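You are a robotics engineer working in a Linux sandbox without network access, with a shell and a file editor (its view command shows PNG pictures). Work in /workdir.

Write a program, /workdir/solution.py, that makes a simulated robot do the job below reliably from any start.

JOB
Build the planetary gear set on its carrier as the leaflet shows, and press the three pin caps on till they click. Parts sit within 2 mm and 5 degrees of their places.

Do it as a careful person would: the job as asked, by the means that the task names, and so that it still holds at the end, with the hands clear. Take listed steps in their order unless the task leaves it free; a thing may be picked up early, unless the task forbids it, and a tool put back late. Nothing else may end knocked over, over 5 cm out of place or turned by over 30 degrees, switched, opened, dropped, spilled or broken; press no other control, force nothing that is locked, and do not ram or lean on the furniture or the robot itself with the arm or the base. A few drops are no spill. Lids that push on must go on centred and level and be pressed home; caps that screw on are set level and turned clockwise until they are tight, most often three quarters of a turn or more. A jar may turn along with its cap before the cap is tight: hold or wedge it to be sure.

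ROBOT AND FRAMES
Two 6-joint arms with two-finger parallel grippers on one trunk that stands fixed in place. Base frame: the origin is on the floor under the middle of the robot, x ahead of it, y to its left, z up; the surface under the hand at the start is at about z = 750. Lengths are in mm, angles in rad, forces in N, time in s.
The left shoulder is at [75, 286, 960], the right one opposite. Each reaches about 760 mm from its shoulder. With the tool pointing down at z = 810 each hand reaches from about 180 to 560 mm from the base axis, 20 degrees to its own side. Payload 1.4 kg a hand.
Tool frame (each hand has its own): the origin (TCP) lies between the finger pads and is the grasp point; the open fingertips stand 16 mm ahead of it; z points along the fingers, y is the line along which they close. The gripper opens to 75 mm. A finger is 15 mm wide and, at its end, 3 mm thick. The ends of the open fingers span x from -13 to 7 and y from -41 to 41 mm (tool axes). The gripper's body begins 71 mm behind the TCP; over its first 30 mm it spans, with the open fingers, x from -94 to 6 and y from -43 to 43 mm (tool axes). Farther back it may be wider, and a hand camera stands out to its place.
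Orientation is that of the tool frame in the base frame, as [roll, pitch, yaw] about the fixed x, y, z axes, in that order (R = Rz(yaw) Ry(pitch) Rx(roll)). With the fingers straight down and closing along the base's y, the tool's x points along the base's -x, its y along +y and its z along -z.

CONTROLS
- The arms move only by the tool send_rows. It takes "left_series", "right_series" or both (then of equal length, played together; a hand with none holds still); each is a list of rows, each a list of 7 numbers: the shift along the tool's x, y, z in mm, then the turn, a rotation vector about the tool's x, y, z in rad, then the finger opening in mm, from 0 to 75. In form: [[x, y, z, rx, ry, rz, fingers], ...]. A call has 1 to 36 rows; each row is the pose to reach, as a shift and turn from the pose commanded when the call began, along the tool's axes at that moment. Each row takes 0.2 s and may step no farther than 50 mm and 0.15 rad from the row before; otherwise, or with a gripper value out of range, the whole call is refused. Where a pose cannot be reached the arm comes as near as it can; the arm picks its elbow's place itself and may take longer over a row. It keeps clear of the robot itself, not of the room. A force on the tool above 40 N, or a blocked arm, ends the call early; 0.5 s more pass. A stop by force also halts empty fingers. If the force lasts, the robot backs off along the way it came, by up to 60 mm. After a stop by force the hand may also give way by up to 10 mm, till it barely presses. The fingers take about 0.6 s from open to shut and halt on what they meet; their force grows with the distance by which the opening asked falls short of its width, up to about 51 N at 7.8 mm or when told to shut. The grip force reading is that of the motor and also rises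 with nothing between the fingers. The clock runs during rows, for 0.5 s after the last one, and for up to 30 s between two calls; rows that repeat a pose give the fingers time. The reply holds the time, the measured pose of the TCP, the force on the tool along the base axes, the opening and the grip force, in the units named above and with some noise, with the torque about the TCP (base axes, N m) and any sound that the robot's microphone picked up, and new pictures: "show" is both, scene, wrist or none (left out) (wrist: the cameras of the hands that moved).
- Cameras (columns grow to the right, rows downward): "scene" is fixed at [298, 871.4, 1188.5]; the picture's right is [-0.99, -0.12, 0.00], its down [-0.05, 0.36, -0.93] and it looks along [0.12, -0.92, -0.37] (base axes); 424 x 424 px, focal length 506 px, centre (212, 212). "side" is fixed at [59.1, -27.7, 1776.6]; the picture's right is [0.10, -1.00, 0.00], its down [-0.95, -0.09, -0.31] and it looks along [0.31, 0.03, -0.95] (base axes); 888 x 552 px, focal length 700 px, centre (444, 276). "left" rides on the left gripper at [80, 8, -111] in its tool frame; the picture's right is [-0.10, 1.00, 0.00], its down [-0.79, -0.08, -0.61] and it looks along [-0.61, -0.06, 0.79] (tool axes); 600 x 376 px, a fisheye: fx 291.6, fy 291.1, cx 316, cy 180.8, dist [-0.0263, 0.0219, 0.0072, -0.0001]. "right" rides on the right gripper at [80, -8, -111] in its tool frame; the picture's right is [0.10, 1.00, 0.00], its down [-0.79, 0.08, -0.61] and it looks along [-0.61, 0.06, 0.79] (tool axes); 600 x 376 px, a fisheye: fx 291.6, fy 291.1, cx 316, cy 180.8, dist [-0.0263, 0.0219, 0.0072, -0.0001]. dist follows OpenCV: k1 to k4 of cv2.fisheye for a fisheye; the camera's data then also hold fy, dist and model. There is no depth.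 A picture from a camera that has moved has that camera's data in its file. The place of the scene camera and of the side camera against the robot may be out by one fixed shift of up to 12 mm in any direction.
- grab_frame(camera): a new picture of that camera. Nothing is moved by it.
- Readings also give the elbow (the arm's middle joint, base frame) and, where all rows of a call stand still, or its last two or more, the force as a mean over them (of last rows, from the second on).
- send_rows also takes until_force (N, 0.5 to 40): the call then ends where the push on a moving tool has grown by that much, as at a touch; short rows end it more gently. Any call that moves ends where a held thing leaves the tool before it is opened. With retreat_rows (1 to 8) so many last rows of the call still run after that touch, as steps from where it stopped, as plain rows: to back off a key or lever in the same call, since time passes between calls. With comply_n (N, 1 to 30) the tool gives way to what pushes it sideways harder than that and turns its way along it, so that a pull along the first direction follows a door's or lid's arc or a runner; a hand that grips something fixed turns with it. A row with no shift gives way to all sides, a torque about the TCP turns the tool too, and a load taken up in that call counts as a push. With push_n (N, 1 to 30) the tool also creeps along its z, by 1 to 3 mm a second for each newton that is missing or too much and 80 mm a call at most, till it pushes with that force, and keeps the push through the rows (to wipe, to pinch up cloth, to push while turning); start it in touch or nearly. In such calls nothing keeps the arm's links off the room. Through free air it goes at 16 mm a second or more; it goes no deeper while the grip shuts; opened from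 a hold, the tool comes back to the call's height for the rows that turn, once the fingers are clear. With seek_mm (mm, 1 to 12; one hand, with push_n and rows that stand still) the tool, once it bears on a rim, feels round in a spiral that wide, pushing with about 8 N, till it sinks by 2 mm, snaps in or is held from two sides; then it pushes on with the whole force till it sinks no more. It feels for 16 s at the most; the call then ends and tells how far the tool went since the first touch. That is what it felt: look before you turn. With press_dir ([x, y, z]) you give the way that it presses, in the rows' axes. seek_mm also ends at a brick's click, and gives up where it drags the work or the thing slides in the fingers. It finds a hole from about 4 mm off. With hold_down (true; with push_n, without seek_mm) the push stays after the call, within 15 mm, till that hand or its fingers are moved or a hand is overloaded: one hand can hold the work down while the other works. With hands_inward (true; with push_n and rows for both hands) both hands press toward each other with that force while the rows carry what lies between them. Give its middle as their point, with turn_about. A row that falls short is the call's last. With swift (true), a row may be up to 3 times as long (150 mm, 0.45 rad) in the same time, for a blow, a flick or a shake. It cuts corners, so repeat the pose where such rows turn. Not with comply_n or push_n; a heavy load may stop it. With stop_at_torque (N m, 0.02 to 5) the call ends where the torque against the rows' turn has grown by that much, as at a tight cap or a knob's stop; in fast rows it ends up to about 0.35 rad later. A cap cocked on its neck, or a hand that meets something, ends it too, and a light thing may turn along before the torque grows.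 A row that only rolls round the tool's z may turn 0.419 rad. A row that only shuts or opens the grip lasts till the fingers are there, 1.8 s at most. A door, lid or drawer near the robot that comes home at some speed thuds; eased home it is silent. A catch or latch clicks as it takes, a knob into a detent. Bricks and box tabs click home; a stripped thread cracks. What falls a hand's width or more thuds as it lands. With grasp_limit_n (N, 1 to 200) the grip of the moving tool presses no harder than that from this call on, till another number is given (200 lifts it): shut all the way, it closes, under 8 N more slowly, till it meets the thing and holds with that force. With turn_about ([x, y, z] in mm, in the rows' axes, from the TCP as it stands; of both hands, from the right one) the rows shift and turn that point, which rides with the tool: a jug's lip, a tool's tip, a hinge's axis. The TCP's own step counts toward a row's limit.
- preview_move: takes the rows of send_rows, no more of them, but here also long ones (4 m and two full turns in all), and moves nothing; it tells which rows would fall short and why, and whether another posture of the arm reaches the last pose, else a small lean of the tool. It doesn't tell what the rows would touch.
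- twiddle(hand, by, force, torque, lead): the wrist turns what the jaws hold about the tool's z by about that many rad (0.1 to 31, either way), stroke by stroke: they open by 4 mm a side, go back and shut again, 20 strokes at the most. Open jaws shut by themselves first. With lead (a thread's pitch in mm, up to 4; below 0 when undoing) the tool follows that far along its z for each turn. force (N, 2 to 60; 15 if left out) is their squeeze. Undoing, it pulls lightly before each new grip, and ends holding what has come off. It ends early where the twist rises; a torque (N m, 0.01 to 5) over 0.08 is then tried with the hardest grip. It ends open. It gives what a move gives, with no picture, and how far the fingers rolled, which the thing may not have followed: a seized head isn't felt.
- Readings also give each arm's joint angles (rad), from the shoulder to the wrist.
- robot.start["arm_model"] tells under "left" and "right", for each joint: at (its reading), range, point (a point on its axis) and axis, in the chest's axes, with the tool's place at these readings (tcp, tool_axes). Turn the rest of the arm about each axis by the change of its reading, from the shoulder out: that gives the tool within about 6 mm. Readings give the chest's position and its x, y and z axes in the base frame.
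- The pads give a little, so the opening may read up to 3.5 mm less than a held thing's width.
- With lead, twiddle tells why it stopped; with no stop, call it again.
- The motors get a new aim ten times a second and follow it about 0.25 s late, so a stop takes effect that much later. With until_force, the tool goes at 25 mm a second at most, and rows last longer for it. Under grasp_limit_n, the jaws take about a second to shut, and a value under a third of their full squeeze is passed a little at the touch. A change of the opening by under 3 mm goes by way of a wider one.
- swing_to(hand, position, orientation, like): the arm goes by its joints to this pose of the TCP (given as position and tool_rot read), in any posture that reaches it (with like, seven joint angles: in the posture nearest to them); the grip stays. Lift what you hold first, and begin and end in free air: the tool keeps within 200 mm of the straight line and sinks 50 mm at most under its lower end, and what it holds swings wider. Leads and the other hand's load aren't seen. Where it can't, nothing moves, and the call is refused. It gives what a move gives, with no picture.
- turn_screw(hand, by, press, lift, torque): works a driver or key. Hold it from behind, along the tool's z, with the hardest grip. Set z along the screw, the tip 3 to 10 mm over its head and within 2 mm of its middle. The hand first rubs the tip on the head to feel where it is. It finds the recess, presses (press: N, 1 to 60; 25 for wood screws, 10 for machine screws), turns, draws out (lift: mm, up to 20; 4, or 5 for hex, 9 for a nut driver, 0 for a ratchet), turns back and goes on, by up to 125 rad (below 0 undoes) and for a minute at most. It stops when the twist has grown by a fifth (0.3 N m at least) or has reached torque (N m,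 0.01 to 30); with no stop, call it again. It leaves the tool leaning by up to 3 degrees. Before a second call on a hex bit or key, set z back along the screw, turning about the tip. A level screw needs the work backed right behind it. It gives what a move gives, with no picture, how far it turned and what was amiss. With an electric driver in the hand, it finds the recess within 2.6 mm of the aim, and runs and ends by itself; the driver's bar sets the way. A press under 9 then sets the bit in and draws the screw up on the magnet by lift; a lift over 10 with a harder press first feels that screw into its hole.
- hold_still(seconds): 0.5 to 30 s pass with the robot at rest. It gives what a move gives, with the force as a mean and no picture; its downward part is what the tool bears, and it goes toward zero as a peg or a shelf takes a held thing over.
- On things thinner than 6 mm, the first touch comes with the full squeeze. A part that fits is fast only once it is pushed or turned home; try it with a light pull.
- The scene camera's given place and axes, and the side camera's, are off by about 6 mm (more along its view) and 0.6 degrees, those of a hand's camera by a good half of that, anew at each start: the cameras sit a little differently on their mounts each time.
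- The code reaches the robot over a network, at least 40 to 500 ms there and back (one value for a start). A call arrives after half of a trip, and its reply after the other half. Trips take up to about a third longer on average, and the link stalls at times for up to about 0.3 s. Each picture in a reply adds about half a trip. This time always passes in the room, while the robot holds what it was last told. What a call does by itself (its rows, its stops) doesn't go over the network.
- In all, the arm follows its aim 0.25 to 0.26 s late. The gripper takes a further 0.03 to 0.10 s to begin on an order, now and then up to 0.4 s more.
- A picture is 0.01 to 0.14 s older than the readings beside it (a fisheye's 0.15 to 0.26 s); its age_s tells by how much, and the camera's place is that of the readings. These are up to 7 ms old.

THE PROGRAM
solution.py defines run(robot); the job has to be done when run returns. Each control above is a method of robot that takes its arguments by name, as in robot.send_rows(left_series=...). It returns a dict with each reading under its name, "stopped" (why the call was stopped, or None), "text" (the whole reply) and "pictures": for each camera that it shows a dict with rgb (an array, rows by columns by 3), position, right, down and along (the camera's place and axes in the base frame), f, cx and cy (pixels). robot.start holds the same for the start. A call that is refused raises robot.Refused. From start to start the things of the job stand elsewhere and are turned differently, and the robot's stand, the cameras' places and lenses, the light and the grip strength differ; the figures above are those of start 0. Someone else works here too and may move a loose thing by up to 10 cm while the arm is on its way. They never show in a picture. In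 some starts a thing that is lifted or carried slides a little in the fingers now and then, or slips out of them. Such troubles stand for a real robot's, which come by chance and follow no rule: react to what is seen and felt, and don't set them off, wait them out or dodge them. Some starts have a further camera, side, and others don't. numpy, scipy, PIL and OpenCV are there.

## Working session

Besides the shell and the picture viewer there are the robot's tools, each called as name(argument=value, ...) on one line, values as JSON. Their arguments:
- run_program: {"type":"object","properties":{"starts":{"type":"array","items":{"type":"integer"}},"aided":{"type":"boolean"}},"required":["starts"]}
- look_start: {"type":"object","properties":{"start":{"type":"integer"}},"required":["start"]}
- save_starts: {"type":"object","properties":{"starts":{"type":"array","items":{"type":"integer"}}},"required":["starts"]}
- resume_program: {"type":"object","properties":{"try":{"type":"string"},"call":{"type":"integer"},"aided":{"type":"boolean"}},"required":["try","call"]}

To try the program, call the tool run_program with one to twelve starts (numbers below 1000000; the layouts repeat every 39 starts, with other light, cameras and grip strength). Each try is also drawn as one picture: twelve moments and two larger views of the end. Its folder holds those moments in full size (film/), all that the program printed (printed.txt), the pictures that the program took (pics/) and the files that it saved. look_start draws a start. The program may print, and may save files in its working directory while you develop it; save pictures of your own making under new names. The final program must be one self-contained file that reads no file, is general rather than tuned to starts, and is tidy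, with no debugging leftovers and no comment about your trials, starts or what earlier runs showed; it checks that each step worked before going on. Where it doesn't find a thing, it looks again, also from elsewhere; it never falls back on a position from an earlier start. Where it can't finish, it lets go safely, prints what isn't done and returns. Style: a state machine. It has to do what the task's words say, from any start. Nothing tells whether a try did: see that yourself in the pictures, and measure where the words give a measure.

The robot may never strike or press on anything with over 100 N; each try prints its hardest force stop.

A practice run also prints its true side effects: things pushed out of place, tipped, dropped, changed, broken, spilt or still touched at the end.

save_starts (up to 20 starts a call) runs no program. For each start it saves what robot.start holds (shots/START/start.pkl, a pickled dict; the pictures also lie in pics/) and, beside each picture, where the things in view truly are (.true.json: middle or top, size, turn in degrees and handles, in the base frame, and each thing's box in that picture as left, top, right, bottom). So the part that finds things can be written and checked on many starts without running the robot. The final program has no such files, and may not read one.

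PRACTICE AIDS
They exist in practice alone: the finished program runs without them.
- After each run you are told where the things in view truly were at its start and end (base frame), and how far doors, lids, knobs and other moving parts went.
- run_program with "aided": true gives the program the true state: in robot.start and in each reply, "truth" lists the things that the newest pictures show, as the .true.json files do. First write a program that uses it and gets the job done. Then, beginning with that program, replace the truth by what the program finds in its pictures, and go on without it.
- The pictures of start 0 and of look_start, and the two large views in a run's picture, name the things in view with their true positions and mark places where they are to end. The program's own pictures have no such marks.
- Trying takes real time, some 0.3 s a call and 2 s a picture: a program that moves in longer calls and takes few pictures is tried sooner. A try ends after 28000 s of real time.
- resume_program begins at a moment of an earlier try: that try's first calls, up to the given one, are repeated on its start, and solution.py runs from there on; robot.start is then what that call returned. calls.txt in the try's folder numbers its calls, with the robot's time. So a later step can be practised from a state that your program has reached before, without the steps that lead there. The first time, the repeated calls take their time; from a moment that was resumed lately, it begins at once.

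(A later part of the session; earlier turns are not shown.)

```bash
cd /workdir && cat src/30_view.py
```

```text
# ---------------------------------------------------------------- pictures

FINE = (2.5, 2, 1.5, 1.5)
COARSE = (12, 10, 8, 6, 4, *FINE)


def sample(image, pixels):
    flat = np.asarray(pixels, np.float32).reshape(-1, 2)
    padded = np.pad(flat, ((0, -len(flat) % 512 + 512), (0, 0))).reshape(-1, 512, 2)
    values = cv2.remap(image, padded, None, cv2.INTER_LINEAR)
    return values.reshape(-1, *image.shape[2:])[:len(flat)].reshape(np.shape(pixels)[:-1] + image.shape[2:])


def past_stand(points, eye):
    """Which points eye sees past the front edge of the robot's stand."""
    share = np.minimum(1, (STAND_TOP - points[..., 2]) / (eye[2] - points[..., 2]))
    return points[..., 0] + share * (eye[0] - points[..., 0]) > STAND_FRONT


class View:
    """A hand camera's picture, with the best estimate of where the tool was."""

    def __init__(self, picture, tool, mount, opening):
        self.lens, self.tool, self.mount, self.opening = picture, tool, mount, opening
        self.rgb = picture["rgb"].astype(np.float32)
        self.clear = self._clear_pixels()

    @property
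    def camera(self):
        return self.tool @ self.mount

    @property
    def eye(self):
        return self.camera[:3, 3]

    def project(self, points):
        local, lens = carry(inverse(self.camera), points), self.lens
        off_axis = length(local[..., :2]) + 1e-9
        angle = np.arctan2(off_axis, local[..., 2])
        bent = angle * np.polyval([*lens["dist"][::-1], 1], angle ** 2)
        return local[..., :2] * (bent / off_axis)[..., None] * [lens["f"], lens["fy"]] + [lens["cx"], lens["cy"]]

    def _clear_pixels(self):
        """1 where the picture shows the room rather than the gripper or the lens's rim."""
        clear = np.zeros(self.rgb.shape[:2], np.uint8)
        cv2.circle(clear, (int(self.lens["cx"]), int(self.lens["cy"])), 292, 1, -1)
        clear[:2], clear[:, :2], clear[:, -2:], clear[262:] = 0, 0, 0, 0
        for side in (-1, 1):
            corners = self.project(carry(self.tool, finger_points(FINGER, self.opening, side)))
            for piece in (corners[:7], corners[4:]):
                cv2.fillConvexPoly(clear, cv2.convexHull(np.round(piece).astype(np.int32)), 0)
        return cv2.erode(clear, np.ones((5, 5), np.uint8)).astype(np.float32)

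    def shows(self, points):
        return (sample(self.clear, self.project(points)) > 0.99) & past_stand(points, self.eye)

    def cues(self):
        """Per pixel: how unlike the green mat, how bright (log) and how orange it is."""
        smooth = cv2.GaussianBlur(self.rgb, (0, 0), 0.9)
        red, green, blue = np.moveaxis(smooth, 2, 0)
        mat = (self.clear > 0) & (green > 1.08 * np.maximum(red, blue) + 1)
        if mat.sum() > 500:
            smooth = smooth * np.float32([40, 58, 45] / np.median(smooth[mat], 0))
        red, green, blue = np.moveaxis(smooth, 2, 0)
        light = smooth.mean(2) + 8
        foreign = np.clip(1.15 - (green - np.maximum(red, blue)) / light / 0.2, 0, 1)
        orange = np.clip((np.minimum(red, 1.5 * green) - blue) / (light + 12) / 0.45, 0, 1) * (red > 0.95 * green)
        return np.dstack([foreign, np.log(light / 56), orange, np.ones_like(light)]) * self.clear[..., None]

    def contrast(self, pixels, normals, outwards, offsets):
        """The strength of the edge across each normal, at these offsets along it (half a pixel apart)."""
        offsets = np.r_[offsets[0] - 1, offsets[0] - 0.5, offsets, offsets[-1] + 0.5, offsets[-1] + 1]
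        line = pixels[:, None] + offsets[:, None] * normals[:, None]
        along = normals[:, None, ::-1] * [1, -1]
        profile = sum(sample(self.rgb, line + k * along) for k in (-0.8, 0, 0.8)) / 3
        slope = profile[:, 4:] + profile[:, 3:-1] - profile[:, 1:-3] - profile[:, :-4]
        strength = length(slope) * (slope.sum(2) * outwards[:, None] >= 0)
        return strength / (profile.mean((1, 2))[:, None] + 40)


@dataclass
class Fit:
    pose: np.ndarray
    support: float          # share of the edge points in view that lie on an edge of the picture
    seen: float             # share of the edge points that are in view

    def good(self, support=0.5, seen=0.3):
        return self.support >= support and self.seen >= seen


def trace_edges(view, edges, solids, pose, blockers=()):
    """The points of the edges that the view should show, in the part's frame."""
    eye = carry(inverse(pose), view.eye)
    traced = [edge.trace(eye) for edge in edges]
    points, normals, tangents = (np.vstack(column) for column in zip(*traced))
    outwards = np.concatenate([np.full(len(t[0]), edge.outwards) for edge, t in zip(edges, traced)])
    shown = view.shows(carry(pose, points))
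    for owner, bodies in ((pose, solids), *blockers):
        relative = inverse(owner) @ pose
        for solid in bodies:
            shown &= ~solid.hides(carry(relative, points), carry(relative, eye))
    return points[shown], normals[shown], tangents[shown], outwards[shown], shown.mean()


def edge_pixels(view, pose, points, normals, tangents):
    pixels = view.project(carry(pose, points))
    across = unit(view.project(carry(pose, points + 0.1 * tangents)) - pixels)[:, ::-1] * [1, -1]
    out = view.project(carry(pose, points + 0.1 * normals)) - pixels
    return pixels, across * np.where((across * out).sum(1) < 0, -1, 1)[:, None]


def pixel_slopes(view, pose, points, across):
    """How far the points move across their edges with a change of the pose."""
    world = carry(pose, points)
    moves = view.project(world[:, None] + 0.01 * np.eye(3)) - view.project(world)[:, None]
    return np.einsum("nip,np,nij->nj", moves * 100, across, lever(world - pose[:3, 3]))


def align(view, trace, pose, spread, reach, widths=FINE):
    """Fit traced edges to the picture, starting from a pose that is right to within spread.

    A search of all shifts of up to reach pixels comes first, then rounds of robust least
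    squares, in which each point looks for its edge within these widths.
    """
    change, stiffness, fresh = np.zeros(6), np.diag(1 / np.square(spread)), True
    for width in (reach, *widths):
        current = nudged(pose, change)
        points, normals, tangents, outwards, seen = trace(current)
        if len(points) < 6:
            return Fit(pose, 0.0, seen)
        pixels, across = edge_pixels(view, current, points, normals, tangents)
        offsets = np.arange(-2 * np.ceil(width) - 1, 2 * np.ceil(width) + 2) / 2
        strength = view.contrast(pixels, across, outwards, offsets)
        index = np.arange(len(points))
        if fresh:
            fresh = False
            shifts = np.stack(np.meshgrid(offsets[1::2], offsets[1::2]), -1).reshape(-1, 2)
            shifts = shifts[length(shifts) <= reach]
            votes = np.sqrt(strength)[index, np.round(2 * (shifts @ across.T - offsets[0])).astype(int)].mean(1)
            miss = across @ shifts[np.argmax(votes * (1 - 0.1 * (length(shifts) / reach) ** 2))]
            weight = np.ones(len(points))
        else:
            peak = 1 + np.argmax((strength * np.exp(-0.5 * (offsets / width) ** 2))[:, 1:-1], 1)
            before, best, after = (strength[index, peak + k] for k in (-1, 0, 1))
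            miss = offsets[peak] + np.clip((after - before) / (4 * (2 * best - before - after) + 1e-6), -0.5, 0.5)
            found = (best >= np.maximum(before, after)) & (best > 0.2)
            weight = found * np.minimum(1, best / 0.6) / (1 + (3 * miss / width) ** 2)
        slopes = pixel_slopes(view, current, points, across)
        weighted = slopes.T * weight * min(4, 120 / len(points))
        change = change + np.linalg.solve(weighted @ slopes + stiffness, weighted @ miss - stiffness @ change)
    return Fit(nudged(pose, change), float(np.mean(found & (np.abs(miss) < 0.8))), seen)


def fit_shape(view, shape, pose, spread, reach, blockers=(), widths=FINE):
    return align(view, lambda at: trace_edges(view, shape.edges, shape.solids, at, blockers), pose, spread, reach, widths)


def fit_fingers(view):
    """Where the fingers really are, as a pose of the tool."""
    lines = [np.linspace(*finger_points([a, b], view.opening, side), count)
             for side in (-1, 1) for a, b, count in FINGER_OUTLINE]
    tangents = np.vstack([np.gradient(line, axis=0) for line in lines])
    traced = np.vstack(lines), tangents, unit(tangents), np.zeros(len(tangents)), 1.0
    starts = [shifted(view.tool, depth * view.camera[:3, 2]) for depth in range(-15, 16, 3)]
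    fits = [align(view, lambda at: traced, start, spread_of(5, 5, 0.05 * DEG, 0.05 * DEG), 14) for start in starts]
    return max(fits, key=lambda fit: fit.support)


def spread_of(shift, height, tilt, yaw):
    return np.array([shift, shift, height, tilt, tilt, yaw])


class TopView:
    """A view's cues as maps of level planes, one cell to a square millimetre."""
    FOREIGN, LIGHT, ORANGE = range(3)

    def __init__(self, view, middle, half_width):
        self.view, self.cues, self.planes = view, view.cues(), {}
        steps = np.arange(4 * (half_width // 2) + 1.0) - half_width
        self.cells = np.stack(np.meshgrid(middle[0] + steps, middle[1] + steps, indexing="ij"), -1)
        self.steep = length(self.cells - view.eye[:2]) < 1.5 * (view.eye[2] - TABLE)

    def would_show(self, part):
        rim = carry(part.pose, polar(part.kind.radius + 8, np.arange(8) * np.pi / 4, [[0], [part.kind.height]]))
        return bool(self.view.shows(rim).all() and length(part.place - self.view.eye[:2]) < 1.1 * (self.view.eye[2] - TABLE))

    def plane(self, height):
        if height not in self.planes:
            points = np.dstack([self.cells, np.full(self.steep.shape, TABLE + height)])
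            coarse = self.view.project(points[::4, ::4]).astype(np.float32)
            cues = cv2.remap(self.cues, sample(coarse, (self.cells - self.cells[0, 0])[..., ::-1] / 4), None, cv2.INTER_LINEAR)
            self.planes[height] = cues * past_stand(points, self.view.eye)[..., None]
        return self.planes[height]

    def mean(self, cue, height, inner, outer, share=0.75):
        """A cue's mean over a ring round each cell; NaN where too little of the ring is in view."""
        steps = np.arange(-np.ceil(outer), np.ceil(outer) + 1)
        distance = np.hypot(steps[:, None], steps)
        ring = np.float32((distance >= inner) & (distance <= outer))
        total, shown = cv2.split(cv2.filter2D(self.plane(height)[..., [cue, 3]].copy(), -1, ring / ring.sum(),
                                              borderType=cv2.BORDER_CONSTANT))
        return np.where(shown > share, total / np.maximum(shown, share), np.nan)

    def likeness(self, kind):
        """Per cell, the tests that a part of this kind standing there passes with values above 0."""
        def body(*ring):
            return (self.mean(self.FOREIGN, *ring) - 0.65) / 0.3

        def mat(*ring):
            return (0.55 - self.mean(self.FOREIGN, *ring, share=0.4)) / 0.4

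        def light(*ring):
            return self.mean(self.LIGHT, *ring)

        def orange(*ring):
            return self.mean(self.ORANGE, *ring)

        def steel(*ring):
            return np.minimum((light(*ring) - 0.3) / 0.3, (0.4 - orange(*ring)) / 0.2)

        if kind is CARRIER:
            return body(30, 45, 55), mat(0, 84, 92), light(30, 45, 55) - light(30, 61, 65) - 0.1, orange(8, 62, 72) * 20 - 0.3
        if kind is RING:
            return steel(19, 51, 56), mat(10, 5, 30), mat(10, 68, 74), light(19, 51, 56) - light(19, 38, 45)
        if kind is SPIDER:
            arms = self.mean(self.FOREIGN, 4, 24, 38)
            return steel(16, 13, 16), light(16, 13, 16) - light(16, 0, 9) - 0.3, mat(2, 48, 54), 1 - abs(arms - 0.45) / 0.25
        if kind is SUN:
            return body(20, 0, 17), body(3, 0, 17), body(46, 0, 10), mat(10, 28, 33), (-0.2 - light(20, 0, 17)) / 0.5
        if kind is PLANET:
            return steel(20, 9, 12.5), body(3, 9, 12.5), mat(10, 24, 28), light(20, 9, 12.5) - light(20, 0, 6) - 0.3
        if kind is WASHER:
            return (orange(2, 0, 12) - 0.25) / 0.5, (0.2 - orange(2, 15, 19)) / 0.2, mat(2, 17, 24)
        if kind is BEARING:
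            return steel(20, 5.5, 7.5), body(10, 0, 6), mat(10, 14, 18), light(20, 5.5, 7.5) - light(20, 0, 3.5) - 0.2
        hole = np.maximum(*(light(z, 5.5, 7.5) - light(z, 0, 3.5) for z in (11, 17)))
        return (body(10, 0, 6), body(2, 0, 6), mat(5, 12, 15), (0.3 - hole) / 0.2, (1.1 - light(11, 0, 6)) / 0.5,
                (0.15 - orange(10, 0, 6)) / 0.1)

    def candidates(self, kind):
        """The likeliest places of a kind, each with the margin of its weakest test."""
        tests = np.minimum(np.nan_to_num(self.likeness(kind), nan=-1), 1.5)
        score = np.where((tests.min(0) > 0) & self.steep, tests.min(0) + tests.mean(0), 0)
        for _ in range(kind.count + 3):
            cell = np.unravel_index(score.argmax(), score.shape)
            if score[cell] <= 0:
                return
            yield self.cells[cell], tests.min(0)[cell]
            score[length(self.cells - self.cells[cell]) < kind.radius + 6] = 0


def rest_height(kind):
    return TABLE + DISC_HEIGHT * (kind is CARRIER)


def locate(view, kind, pose, reach):
    """Fit a part near the given upright pose, finding the turn of arms or pins as well."""
    spread = spread_of(8, length(pose[:3, 3] - view.eye) / 100, 0.7 * DEG, 4 * DEG)
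    if kind is CARRIER:
        spread = spread_of(15, 15, 4 * DEG, 4 * DEG)
        pose = fit_shape(view, replace(kind, edges=kind.edges[:1], solids=()), pose, spread, reach, widths=COARSE).pose
    elif kind is SPIDER:
        pose = fit_shape(view, replace(kind, edges=kind.edges[:2], solids=()), pose, spread, reach).pose
    else:
        return fit_shape(view, kind, pose, spread, reach)
    return fit_shape(view, kind, best_turn(view, kind, pose, 60), spread, 2)


def locate_washer(view, orange, pose, reach):
    """Fit a washer, which may lie aslant, starting from the outline of its patch of colour."""
    sight = view.eye - pose[:3, 3]
    axes = np.linalg.svd(sight[None])[2][1:]
    pixels = view.project(pose[:3, 3] + (np.dstack(np.mgrid[-80:81, -80:81])[..., ::-1] / 4) @ axes)
    outline = max(cv2.findContours(np.uint8(sample(orange, pixels) > 0.6), cv2.RETR_EXTERNAL, cv2.CHAIN_APPROX_NONE)[0],
                  key=len, default=[])
    flat = fit_shape(view, WASHER, pose, spread_of(8, length(sight) / 50, 8 * DEG, DEG), reach)
    if flat.support > 0.65 or len(outline) < 100:
        return flat
    middle, (narrow, wide), angle = cv2.fitEllipse(outline)
    local = (outline[:, 0] - middle) @ spin(angle * DEG * UP)[:2, :2]
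    miss = (1 - 1 / length(local / [narrow / 2, wide / 2])) * length(local) / 4
    centre = pose[:3, 3] + (np.array(middle) - 80) / 4 @ axes
    if not 90 < wide < 112 or narrow > 0.8 * wide or not view.shows(centre + polar(15, np.arange(8) * np.pi / 4)[:, :2] @ axes).all():
        return flat
    slant = np.arccos(np.clip((narrow - 8) / (wide - 4), 0, 1))
    axis = unit(sight) * np.cos(slant) + polar(np.sin(slant), angle * DEG)[:2] @ axes
    axis = max(axis, 2 * (axis @ unit(sight)) * unit(sight) - axis, key=lambda axis: axis[2])
    return Fit(frame(spin(turn_from_upright(axis)), centre - axis), float(np.mean(np.abs(miss) < 0.5)), 1.0)


def best_turn(view, shape, pose, degrees, blockers=()):
    """The pose turned about its axis, by so many degrees at most, to where the edges are strongest."""
    turns = [pose @ upright([0, 0, 0], yaw) for yaw in np.arange(-degrees, degrees + 1, 1.5) * DEG]
    return max(turns, key=lambda turned: edge_strength(view, shape, turned, blockers))


def edge_strength(view, shape, pose, blockers):
    points, normals, tangents, outwards, _ = trace_edges(view, shape.edges, shape.solids, pose, blockers)
    if not len(points):
        return 0.0
    pixels, across = edge_pixels(view, pose, points, normals, tangents)
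    return np.sqrt(view.contrast(pixels, across, outwards, np.array([-0.5, 0, 0.5])).max(1)).mean()


def covers(shape, pose, point, eye):
    """Whether a part takes up the spot of the picture where a point is seen."""
    beyond = point + (point - eye) * (point[2] - TABLE + 3) / (eye[2] - point[2])
    beyond, eye = carry(inverse(pose), [beyond, eye])
    return any(solid.hides(beyond[None], eye)[0] for solid in shape.solids)


def detect(top, kinds, known=()):
    """The parts on the table that a top view shows, as (kind, fit) pairs; known are (shape, pose) pairs."""
    found, taken, view, eye = [], list(known), top.view, top.view.eye
    for kind in kinds:
        for place, margin in top.candidates(kind):
            pose = upright([*place, rest_height(kind)])
            if any(covers(*other, pose[:3, 3] + 0.7 * kind.height * UP, eye) for other in taken):
                continue
            reach = np.ceil(1 + 1500 / length(pose[:3, 3] - eye))
            fit = locate_washer(view, top.cues[..., top.ORANGE], pose, reach) if kind is WASHER else locate(view, kind, pose, reach)
            if kind is CAP:     # dark and in its own shadow, it shows better as a blot than by its edges
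                fit.support = (fit.support + min(margin, 1)) / 2 - 0.05
            if fit.good(0.45 if len(kind.edges) > 2 or kind is PLANET else 0.55, 0.5):
                found.append((kind, fit))
                taken.append((kind, fit.pose))
    return found
```

```bash
cd /workdir && cat src/40_world.py src/55_scout.py
```

```text
# ---------------------------------------------------------------- map and calibration

@dataclass(eq=False)
class Part:
    kind: Kind
    pose: np.ndarray
    belief: float = 0.0     # rises with each sighting, falls when its place is seen empty
    present: bool = True
    trusted: bool = False   # whether the calibration may rest on it
    handed: bool = False    # whether it has been set down on its way
    shape: Kind = None      # its kind's, together with what has been built onto it
    normals: list = field(default_factory=list)     # pairs of axes that look alike from where it was seen

    def __post_init__(self):
        self.shape = self.kind

    def build_on(self, step):
        self.shape = replace(self.shape, edges=self.shape.edges + tuple(e.moved(step.seat) for e in step.kind.edges),
                             solids=self.shape.solids + tuple(s.moved(step.seat) for s in step.kind.solids))

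    @property
    def place(self):
        return self.pose[:2, 3]

    @property
    def slant(self):
        """The turn out of the level that agrees best with the last sightings."""
        pairs = np.array(self.normals[-4:] or [(UP, UP)])
        options = pairs.reshape(-1, 3)
        misses = length(options[:, None, None] - pairs).min(2).sum(1) + 0.15 * length(options - UP)
        return turn_from_upright(options[misses.argmin()])

    @property
    def aslant(self):
        return length(self.slant) > 15 * DEG

    @property
    def perched(self):
        """Whether it lies on or against something."""
        return self.aslant or self.pose[2, 3] > TABLE + 4


@dataclass(eq=False)
class Shot:
    """One picture's lines of sight to points of parts."""
    hand: str
    reading: np.ndarray
    effects: np.ndarray     # of the arm's errors on the tool's pose
    drift: np.ndarray = field(default_factory=lambda: np.zeros(6))
    sights: list = field(default_factory=list)


class Mat:
    """Where the table has been seen bare. Anything else is taken to be the higher the wider it is."""
    CELL = 2.0
    CORNER = np.array([120.0, -560.0])
    CELLS = np.dstack([CORNER + CELL * np.dstack(np.mgrid[:340, :560]), np.full((340, 560), TABLE)])

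    def __init__(self):
        self.bare = self.weight = self.room = self.depth = np.zeros(self.CELLS.shape[:2], np.float32)

    def note(self, view, cues):
        """Average a view in; near and new ones count the most."""
        foreign, _, _, clear = cv2.split(cv2.remap(cues, view.project(self.CELLS).astype(np.float32), None, cv2.INTER_LINEAR))
        distance = length(self.CELLS - view.eye)
        shown = (clear > 0.99) & past_stand(self.CELLS, view.eye) & (distance < min(380.0, 2 * (view.eye[2] - TABLE)))
        weight = shown * (250 / distance) ** 4
        share = weight / (self.weight + weight + 1e-9)
        self.bare = np.float32(self.bare + share * ((foreign < 0.42) - self.bare))
        self.weight = np.minimum(self.weight + weight, 3.0)

    def vacate(self, part):
        self.bare = np.maximum(self.bare, length(self.CELLS[..., :2] - part.place) < part.kind.radius + 3)

    def refresh(self, parts):
        """Work out the distances to and into what is neither bare mat nor one of these parts."""
        known = np.uint8(self.bare > 0.3)
        for part in parts:
            row, column = np.round((part.place - self.CORNER) / self.CELL).astype(int)
            cv2.circle(known, (int(column), int(row)), int((part.kind.radius + 5) / self.CELL), 1, -1)
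        known = cv2.morphologyEx(known, cv2.MORPH_CLOSE, np.ones((3, 3), np.uint8))
        self.room, self.depth = (self.CELL * cv2.distanceTransform(mask, cv2.DIST_L2, 3) for mask in (known, 1 - known))

    def at(self, layer, points):
        return sample(layer, (points[..., 1::-1] - self.CORNER[::-1]) / self.CELL)

    def clearance(self, points):
        above = points[:, 2] - TABLE - 12 - 1.4 * np.minimum(self.at(self.depth, points), 60)
        return np.maximum(self.at(self.room, points) + 3 - self.at(self.depth, points), above).min()


class World:
    """The parts' places and the arms' errors, adjusted together to agree with all pictures.

    An arm's errors are offsets of its joints, its base and its tool. What these leave
    unexplained in a picture (play, sag) is that picture's drift.
    """
    ERROR_SPREAD = np.r_[np.array([1.5, 1.5, 1.5, 2, 2, 3]) * DEG,
                         spread_of(2, 2, 0.3 * DEG, 0.1 * DEG), spread_of(1.5, 1.5, 0.4 * DEG, 0.4 * DEG)]
    DRIFT_SPREAD = spread_of(1.4, 1.3, 0.35 * DEG, 0.2 * DEG)
    SIGHT_SPREAD = 0.0016

    def __init__(self):
        self.errors = {hand: np.zeros(len(self.ERROR_SPREAD)) for hand in HANDS}
        self.mounts, self.parts, self.shots, self.mat = {}, [], [], Mat()
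        self.failures = []      # places and headings at which the hand has failed in this step

    def standing(self):
        return [part for part in self.parts if part.present]

    def of_kind(self, kind):
        return sorted((p for p in self.parts if p.kind is kind and p.present), key=lambda p: -p.belief)

    def tool_pose(self, shot):
        return nudged(shot.reading, shot.effects @ self.errors[shot.hand] + shot.drift)

    def add_sight(self, shot, view, part, pose):
        """Note that the shot shows the part at this pose."""
        if part.kind is CARRIER:
            points = np.vstack([polar(58, np.arange(6) * np.pi / 3), PINS + PIN_TOP * UP])
        else:
            points = np.array([part.kind.height * UP])
        if part.kind is SPIDER or part.kind is CARRIER:
            turn = yaw_of(part.pose) - yaw_of(pose)
            pose = pose @ upright([0, 0, 0], turn - wrapped(turn, 2 * np.pi / 3))
        if part.kind is WASHER:
            sight, axis = unit(view.eye - pose[:3, 3]), pose[:3, 2]
            part.normals.append((axis, 2 * (axis @ sight) * sight - axis))
        rays = unit(carry(inverse(view.camera) @ pose, points))
        shot.sights += [(part, point, ray) for point, ray in zip(points, rays)]

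    def turn(self, part, angle):
        """Note that a part has been turned; earlier sightings stay with the points that they were of."""
        part.pose = part.pose @ upright([0, 0, 0], angle)
        for shot in self.shots:
            shot.sights = [(owner, point @ spin(angle * UP) if owner is part else point, ray) for owner, point, ray in shot.sights]

    def adjust(self, rounds=2):
        """Least squares over all shots, with each shot's drift eliminated on the way."""
        parts = [part for part in self.parts if part.trusted]
        shots = [shot for shot in self.shots if any(part.trusted for part, _, _ in shot.sights)]
        size = len(self.ERROR_SPREAD)
        spread = np.concatenate([self.ERROR_SPREAD] * 2 + [[100, 100, 6 if p.kind is WASHER else 0.01, 1] for p in parts])
        rests = [rest_height(p.kind) + p.aslant * p.kind.radius * np.sin(length(p.slant)) for p in parts]
        for _ in range(rounds):
            normal = np.diag(spread ** -2.0)
            offsets = [[0, 0, part.pose[2, 3] - rest, 0] for part, rest in zip(parts, rests)]
            pull = -normal @ np.concatenate([self.errors[hand] for hand in HANDS] + offsets)
            drifts = []
            for shot in shots:
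                miss, by_drift, by_rest = self._misses(shot, parts, len(spread))
                inner = np.linalg.inv(by_drift.T @ by_drift + np.diag(self.DRIFT_SPREAD ** -2.0))
                link, own = by_drift.T @ by_rest, -by_drift.T @ miss - shot.drift / self.DRIFT_SPREAD ** 2
                normal += by_rest.T @ by_rest - link.T @ inner @ link
                pull += -by_rest.T @ miss - link.T @ inner @ own
                drifts.append((inner @ own, inner @ link))
            step = np.linalg.solve(normal, pull)
            for shot, (own, link) in zip(shots, drifts):
                shot.drift = shot.drift + own - link @ step
            for index, hand in enumerate(HANDS):
                self.errors[hand] = self.errors[hand] + step[index * size:(index + 1) * size]
            for part, (x, y, z, yaw) in zip(parts, step[2 * size:].reshape(-1, 4)):
                part.pose = nudged(part.pose, np.array([x, y, z, 0, 0, yaw]))

    def _misses(self, shot, parts, unknowns):
        """By how much the shot's lines of sight miss their points, and the slopes of that."""
        tool, size = self.tool_pose(shot), len(self.ERROR_SPREAD)
        camera = tool @ self.mounts[shot.hand]
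        owners, points, rays = zip(*(sight for sight in shot.sights if sight[0].trusted))
        origins = np.array([part.pose[:3, 3] for part in owners])
        points = np.array([carry(part.pose, point) for part, point in zip(owners, points)])
        rays, offsets = np.array(rays) @ camera[:3, :3].T, points - camera[:3, 3]
        across = (np.eye(3) - rays[:, :, None] * rays[:, None]) / (length(offsets) * self.SIGHT_SPREAD)[:, None, None]
        miss = np.einsum("nij,nj->ni", across, offsets)
        if shot.drift.any():
            trust = 1 / np.sqrt(1 + (length(miss) / 3) ** 2)
            across, miss = across * trust[:, None, None], miss * trust[:, None]
        by_drift = -(across @ lever(points - tool[:3, 3])).reshape(-1, 6)
        by_rest = np.zeros((len(by_drift), unknowns))
        first = HANDS.index(shot.hand) * size
        by_rest[:, first:first + size] = by_drift @ shot.effects
        for row, (part, slopes) in enumerate(zip(owners, across @ lever(points - origins))):
            first = 2 * size + 4 * parts.index(part)
            by_rest[3 * row:3 * row + 3, first:first + 4] = slopes[:, [0, 1, 2, 5]]
        return miss.ravel(), by_drift, by_rest


# ---------------------------------------------------------------- looking around

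WORKPLACE = np.array([420.0, 65.0, TABLE + DISC_HEIGHT])      # where the hands first look for the carrier
CALIBRATION_VIEWS = ((330, 0, 0), (260, 0, 0), (240, 50, 0), (240, -50, 0), (250, 20, 30), (250, -20, 25),
                     (300, 30, 0), (300, -30, 0), (300, 0, 20))                   # distance, askew, least lean
SURVEY_ROWS = ((150, 0), (255, 0), (350, 8), (395, 25))       # the camera's x and the hand's lean
SURVEY_LINES = {"left": (60, 240, 420), "right": (0, -160, -330)}
TRACKING = spread_of(4, 3, 1 * DEG, 1.5 * DEG)                # how far off the carrier may appear


def viewpoint(arm, eye, heading, lean):
    axes = tool_axes(heading, lean)
    return frame(axes, eye - axes @ arm.world.mounts[arm.hand][:3, 3])


def vantage(arm, target, distance, askew=0.0, least_lean=0, floor=SAFE_HEIGHT):
    """The reachable tool pose with a view of a point that is most like the one asked for, or None."""
    out = target - arm.chain.base
    for turn, lean in product((0, 40, -40, 80, -80), least_lean + np.r_[0:41:5, -10, -20]):
        heading, slant = np.arctan2(out[1], out[0]) + askew + turn * DEG, (lean + 23) * DEG
        pose = viewpoint(arm, target - distance * polar(np.sin(slant), heading, -np.cos(slant)), heading, lean * DEG)
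        pose = raised(pose, max(0.0, floor - pose[2, 3], under_stand(shifted(pose, [-20, 0, -20]))))
        if past_stand(target - [18, 0, 0], carry(pose, arm.given_mount[:3, 3])) and arm.reaches(pose, 0.08):
            return pose
    return None


def top_view(view):
    """The top view of the piece of table that a view shows best."""
    height = view.eye[2] - TABLE
    ahead = unit(view.camera[:2, 2])
    return TopView(view, view.eye[:2] + 0.65 * height * ahead, int(min(0.95 * height, 240)))


def track_carrier(view, carrier, kind, pose):
    """Fit the carrier, behind a part at this pose; it may have been turned a little on its stand."""
    shape, spread, blockers = carrier.shape, TRACKING, [(pose, kind.solids)]
    fit = fit_shape(view, shape, carrier.pose, spread, 8, blockers)
    if kind is CAP:
        shape, spread = shape.core, spread_of(3, 1, 0.3 * DEG, 2 * DEG)
        fit = fit_shape(view, shape, fit.pose, spread, 6, blockers)
    pose = best_turn(view, shape, fit.pose, 12, blockers)
    if abs(wrapped(yaw_of(pose) - yaw_of(fit.pose))) > 1 * DEG:
        turned = fit_shape(view, shape, pose, spread, 2, blockers)
        if turned.support > max(0.4, fit.support + 0.1):
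            return turned
    return fit


def take_bearings(arm, view, carrier, kind, pose):
    """Tell the hand's place from how a view shows the carrier. Returns the carrier's fit."""
    fit = track_carrier(view, carrier, kind, pose)
    note("carrier", change_to(fit.pose, carrier.pose)[:3], change_to(fit.pose, carrier.pose)[3:] / DEG, "%.2f %.2f" % (fit.support, fit.seen))
    angle = wrapped(yaw_of(fit.pose) - yaw_of(carrier.pose))
    if abs(angle) > 1.5 * DEG and fit.good(0.4, 0.1):
        say("carrier turned %.1f" % (angle / DEG))
        arm.world.turn(carrier, angle)
    if fit.good(0.3, 0.1):
        arm.drift = arm.drift + change_to(carrier.pose @ inverse(fit.pose) @ view.tool, view.tool)
    return fit


def learn_from(arm, view, shot):
    """Adjust map and calibration to a new shot, and take its drift as the arm's."""
    world = arm.world
    world.shots.append(shot)
    world.adjust()
    if any(part.trusted for part, _, _ in shot.sights):
        arm.drift = shot.drift
    view.tool = arm.pose


def observe(arm):
    """Take a picture and bring the map up to date with it. Returns the parts that it shows."""
    world = arm.world
    view, shot = arm.look()
    top, carrier, shown = top_view(view), world.of_kind(CARRIER)[0], {}
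    fit = fit_shape(view, carrier.shape, carrier.pose, TRACKING, 8)
    items = []
    if fit.good(0.5, 0.3):
        world.add_sight(shot, view, carrier, fit.pose)
        items.append((carrier.shape, fit.pose, "%.2f" % fit.support))
    for kind, fit in detect(top, KINDS[1:], [(carrier.shape, carrier.pose)]):
        if length(fit.pose[:2, 3] - carrier.place) < 80:
            continue
        items.append((kind, fit.pose, "%s %.2f" % (kind.name[:3], fit.support)))
        sight = fit.pose[:3, 3] - view.eye
        part = next((p for p in world.of_kind(kind) if p not in shown and
                     length(np.cross(unit(sight), p.pose[:3, 3] - view.eye)) < 5 + 0.035 * length(sight)), None)
        if part is None:
            part = Part(kind, upright([*fit.pose[:2, 3], TABLE], yaw_of(fit.pose)))
            world.parts.append(part)
        else:
            part.trusted = True
        world.add_sight(shot, view, part, fit.pose)
        shown[part] = min(1.0, (fit.support - 0.42) / 0.22)
    keep("observe", view, *items)
    for part in world.standing():
        weight = min(2.0, (280 / length(part.pose[:3, 3] - view.eye)) ** 2)
        if part in shown:
            part.belief = min(part.belief + weight * shown[part], 4.0)
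        elif part is not carrier and top.would_show(part):
            part.belief -= 0.6 * weight
            part.present = part.belief > 0
    learn_from(arm, view, shot)
    world.mat.note(view, top.cues)
    return shown


def calibrate_camera(arm, views):
    """Set the camera's place on the hand by where its pictures show the open fingers."""
    lens = dict(views[0].lens, rgb=np.mean([view.rgb for view in views], 0))
    fit = fit_fingers(View(lens, np.eye(4), arm.given_mount, views[0].opening))
    note("mount", arm.hand, fit.pose[:3, 3], fit.support)
    if fit.support > 0.45:
        views[-1].mount = arm.world.mounts[arm.hand] = inverse(fit.pose) @ arm.given_mount


def calibrate_arm(arm, carrier):
    """View the carrier from several sides, finding it first if need be. Returns it."""
    world, views, sightings = arm.world, [], 0
    arm.order = FULL_OPEN
    for index, (distance, askew, lean) in enumerate(CALIBRATION_VIEWS):
        target = carrier.pose[:3, 3] if carrier else WORKPLACE + polar(70.0 * (index > 0), 2.4 * index)
        pose = vantage(arm, target, distance if sightings else 330, askew * DEG, lean, SAFE_HEIGHT + 20)
        if pose is None or sightings == 6:
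            continue
        arm.travel(pose, SAFE_HEIGHT + 20)
        view, shot = arm.look()
        views.append(view)
        calibrate_camera(arm, views)
        found = detect(TopView(view, target[:2], 130 if sightings else 200), [CARRIER])
        note("calib", arm.hand, index, [(f.pose[:3, 3], f.support) for _, f in found])
        keep("calib", view, *[(CARRIER, f.pose, "%.2f" % f.support) for _, f in found])
        for _, fit in found[:1]:
            if carrier is None:
                carrier = Part(CARRIER, upright([*fit.pose[:2, 3], rest_height(CARRIER)], yaw_of(fit.pose)), 9, trusted=True)
                world.parts.append(carrier)
            world.add_sight(shot, view, carrier, fit.pose)
            learn_from(arm, view, shot)
            sightings += 1
    if sightings < 2:
        raise Setback("the carrier is not in sight")
    return carrier


def survey_side(arm, round_=0):
    """Observe the arm's half of the table; each round looks from other places."""
    shift = polar(45.0 * (round_ > 0), 2.4 * round_, -12.0 * round_)
    arm.order = FULL_OPEN
    for line, y in enumerate(SURVEY_LINES[arm.hand]):
        for x, lean in SURVEY_ROWS[::1 if line % 2 else -1]:
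            pose = viewpoint(arm, shift + [x, y, 1000], 0, lean * DEG)
            if arm.reaches(pose, 0.05):
                arm.travel(pose, SAFE_HEIGHT)
                observe(arm)
```

```bash
cd /workdir && cat src/60_plan.py; cat summ.py calls.py; ls runs
```

```text
# ---------------------------------------------------------------- choosing a grip

LEANS = np.array([0, 10, -10, 20, -20, 30, -30, 40, 50, 52]) * DEG
AROUND = np.arange(0, 360, 10) * DEG
CARRY_HEIGHT = 852.0                       # nothing on the table reaches so high
HANDOVER = np.array([320.0, 20.0])         # a place that both arms reach well
STOP_COST = 3.0
FINGER_ROOM = 5.0                          # gap on either side of a part between open fingers
EASY_ELBOW, STRAIGHTEST_ELBOW = 0.9, 0.55  # a stretched arm is hard to steer finely


@dataclass(frozen=True)
class Grip:
    """A way of standing the hand over an upright part."""
    kind: Kind
    lean: float
    heading: float
    side: int = 0           # on which side of the tool the axis of a part gripped aside lies
    cost: float = 0.0

    def pose(self, part_pose):
        """The tool's pose; the part's axis crosses the pads where they reach lowest."""
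        hold, axes = self.kind.hold, tool_axes(self.heading, self.lean)
        overlap = min(3.0, 0.75 * (self.kind.height - hold.tips))
        slope, way = abs(np.tan(self.lean)) + 1e-6, 1 if self.lean >= 0 else -1
        ahead = way * np.clip(overlap * (1 / slope - slope) / 2, 0, 7)
        corner = carry(upright(part_pose[:3, 3], self.heading), [-ahead, -self.side * hold.aside, hold.tips])
        return frame(axes, corner - axes @ (FINGERTIP * [way, 1, 1]))

    @property
    def carry_height(self):
        """The tool's height at which both it and the part clear everything."""
        return max(SAFE_HEIGHT, CARRY_HEIGHT + self.pose(np.eye(4))[2, 3])


def crowding(world, points, obstacles):
    """A cost for hand points that come close to parts, to the stand or to anything else on the table."""
    gaps = [solid.clearance(carry(inverse(part.pose), points)) for part in obstacles for solid in part.shape.solids]
    gaps.append(max(-2.0, world.mat.clearance(points)))
    return float(np.sum(np.maximum(0, 1 - np.array(gaps) / 7) ** 2) * 4 + 50 * (min(gaps[:-1], default=1) < 0.5))


def grips_at(arm, kind, part_pose, lean, side, headings, obstacles):
    """The grips at a place that the arm can reach, the roomiest first."""
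    points = hand_points(kind.hold.width + 2 * FINGER_ROOM)
    near = [part for part in obstacles if length(part.place - part_pose[:2, 3]) < part.kind.radius + 170]
    out = part_pose[:3, 3] - arm.chain.base
    grips = []
    for heading in headings:
        askew = abs(wrapped(heading - np.arctan2(out[1], out[0])))
        if askew < 105 * DEG:
            grip = Grip(kind, lean, heading, side)
            pose = grip.pose(part_pose)
            cost = crowding(arm.world, carry(pose, points), near) + 0.3 * askew ** 2
            cost += 12 * (not past_stand(part_pose[:3, 3] - [8, 0, 0], carry(raised(pose, 25), arm.given_mount[:3, 3])))
            cost += 6 * sum(length(place - part_pose[:2, 3]) < 12 and abs(wrapped(heading - failed)) < 25 * DEG
                            for place, failed in arm.world.failures)
            grips.append(replace(grip, cost=cost))
    for grip in sorted(grips, key=lambda grip: grip.cost):
        pose = grip.pose(part_pose)
        above = [raised(pose, 38)]
        if part_pose[2, 3] > TABLE + 25:
            above = [raised(pose, 56), raised(replace(grip, lean=lean - 7 * DEG).pose(part_pose), 25)]
        if grip.cost < 40 and arm.reaches(pose, 0.1) and arm.overhead(pose, grip.carry_height) is not None:
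            postures = [arm.angles_for(high) for high in above]
            if min(map(arm.chain.slack, postures)) > 0.03 and postures[0][2] > STRAIGHTEST_ELBOW:
                yield replace(grip, cost=grip.cost + (max(0.0, EASY_ELBOW - postures[0][2]) / 0.2) ** 2)


@dataclass
class Route:
    """How one arm takes a part from where it is to a goal: its seat, or a stop on the table."""
    arm: Arm
    pick: Grip
    put: Grip
    goal: np.ndarray
    cost: float

    @property
    def final(self):
        return self.goal[2, 3] > TABLE + 1


def plan_route(arms, part, goal):
    """The best route of one of the arms for a part to the goal pose, or None."""
    kind, final, best = part.kind, goal[2, 3] > TABLE + 1, None
    turned, slant = final and kind is SPIDER, part.slant
    uphill = np.arctan2(slant[0], -slant[1]) + np.array([0, 180, 10, 190, -10, 170]) * DEG
    approaches = uphill if part.aslant else AROUND
    for lean, arm, side in product(LEANS, arms, (-1, 1) if kind.hold.aside else (0,)):
        awkward = (lean / ((15 if final else 25) * DEG)) ** 2 + (lean < 0)
        if best and best.cost < awkward:
            continue
        obstacles = [other for other in arm.world.standing() if other is not part and other.belief > 1]
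        for pick in islice(grips_at(arm, kind, part.pose, lean, side, approaches, obstacles), 12 if turned else 1):
            headings = pick.heading + yaw_of(goal) - yaw_of(part.pose) + np.arange(3) * 2 * np.pi / 3 if turned else AROUND
            for put in islice(grips_at(arm, kind, goal, lean, side, headings, obstacles), 1):
                cost = awkward + pick.cost + put.cost
                if not best or cost < best.cost:
                    best = Route(arm, pick, put, goal, cost)
    return best


def free_spots(world, kind, near):
    """Poses on the table where a part can be set down with room around it, the handiest first."""
    places = np.stack(np.meshgrid(np.arange(260.0, 500, 12), np.arange(-300.0, 400, 12)), -1).reshape(-1, 2)
    gaps = [length(places - part.place) - part.kind.radius - 20 * (part.kind is CARRIER) for part in world.standing()]
    room = np.min(gaps + [world.mat.at(world.mat.room, places)], 0) - kind.radius
    score = np.where(room > 14, np.minimum(room, 40) - length(places - near) / 8, -np.inf)
    while np.isfinite(score.max()):
        place = places[score.argmax()]
        yield upright([*place, TABLE])
        score[length(places - place) < 70] = -np.inf


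def plan(arms, part, seat):
    """The route straight to the seat or, where that is awkward, to a stop on the way."""
    world = arms[0].world
    world.mat.refresh(world.standing())
    direct = None if part.kind is WASHER and part.perched else plan_route(arms, part, seat)
    if direct and (part.handed or direct.cost < STOP_COST + 1):
        return direct
    for spot in islice(free_spots(world, part.kind, HANDOVER), 6):
        first = plan_route(arms, part, spot)
        second = first and plan_route(arms, replace(part, pose=spot, normals=[]), seat)
        if second:
            return direct if direct and direct.cost < first.cost + STOP_COST + second.cost else first
    return direct
import sys,glob,re
for d in sorted(glob.glob('runs/%s*'%sys.argv[1]),key=lambda d:int(d.split('start')[-1].split('_')[0])):
    out=[]
    for l in open(d+'/notes.txt'):
        w=l.split()
        if ' * STEP' in l:
            m=re.search(r'\] (left|right) lean (\S+)',l);out.append('|%s%s%s%s%s'%(w[4][:2],'' if len(sys.argv)<3 else '@'+w[0],m[1][0].upper(),m[2] if m[2]!='0' else '','v' if 'via' in l else ''))
        elif 'lowered to' in l: out.append('%.0f'%float(w[4]))
        elif 'SETBACK' in l: out.append('!'+''.join(x[0] for x in w[2:]))
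        elif 'SURVEY' in l: out.append('SURVEY')
    s=' '.join(out);s=re.sub(r'( !\w+)(\1)+',r'\1*',s)
    print(d.split('start')[-1],s)
from lib import *
D=load('runs/%s/log.pkl'%sys.argv[1]); a,b=map(int,sys.argv[2].split('-')); prev=None
for l in D['LOG']:
    if a-1<=l['n']<=b:
        h='left' if 'left_series' in l['kw'] else 'right'; rows=np.array(l['kw'][h+'_series']); o=l['o']
        T=frame(Rotation.from_euler('xyz',o[h+'_tool_rot']).as_matrix(),o[h+'_position'])
        if prev is not None and prev[0]==h:
            E=prev[1]@frame(spin(rows[-1,3:6]),rows[-1,:3]); c=change_to(T,E); m=change_to(E,prev[1])
            print(l['n'],h[0],len(rows),'asked',m[:3].round(1),(m[3:]/DEG).round(1),'miss',c[:3].round(1),(c[3:]/DEG).round(1),'at',T[:3,3].round(0),'q',np.array(o[h+'_joint angles'])[[0,1,3,4,5,6]],'F',np.array(o[h+'_contact_force']),'w',o[h+'_width'],'dt %.1f'%(o['time']-prev[2]))
        prev=(h,T,o['time'])
016_start2
016_start40
016_start42
016_start48
016_start51
016_start54
016_start56
016_start60
016_start69
016_start9
017_start104
017_start78
017_start79
017_start80
017_start81
017_start82
017_start83
017_start84
017_start85
017_start88
017_start90
017_start99
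018_start117
018_start118
018_start120
018_start121
018_start122
018_start123
018_start128
018_start129
018_start131
018_start135
018_start138
018_start146
019_start0
019_start117
020_start131
020_start177
021_start198
021_start199
021_start205
021_start207
021_start209
021_start220
021_start221
021_start224
021_start225
021_start226
021_start228
021_start232
022_start225
```

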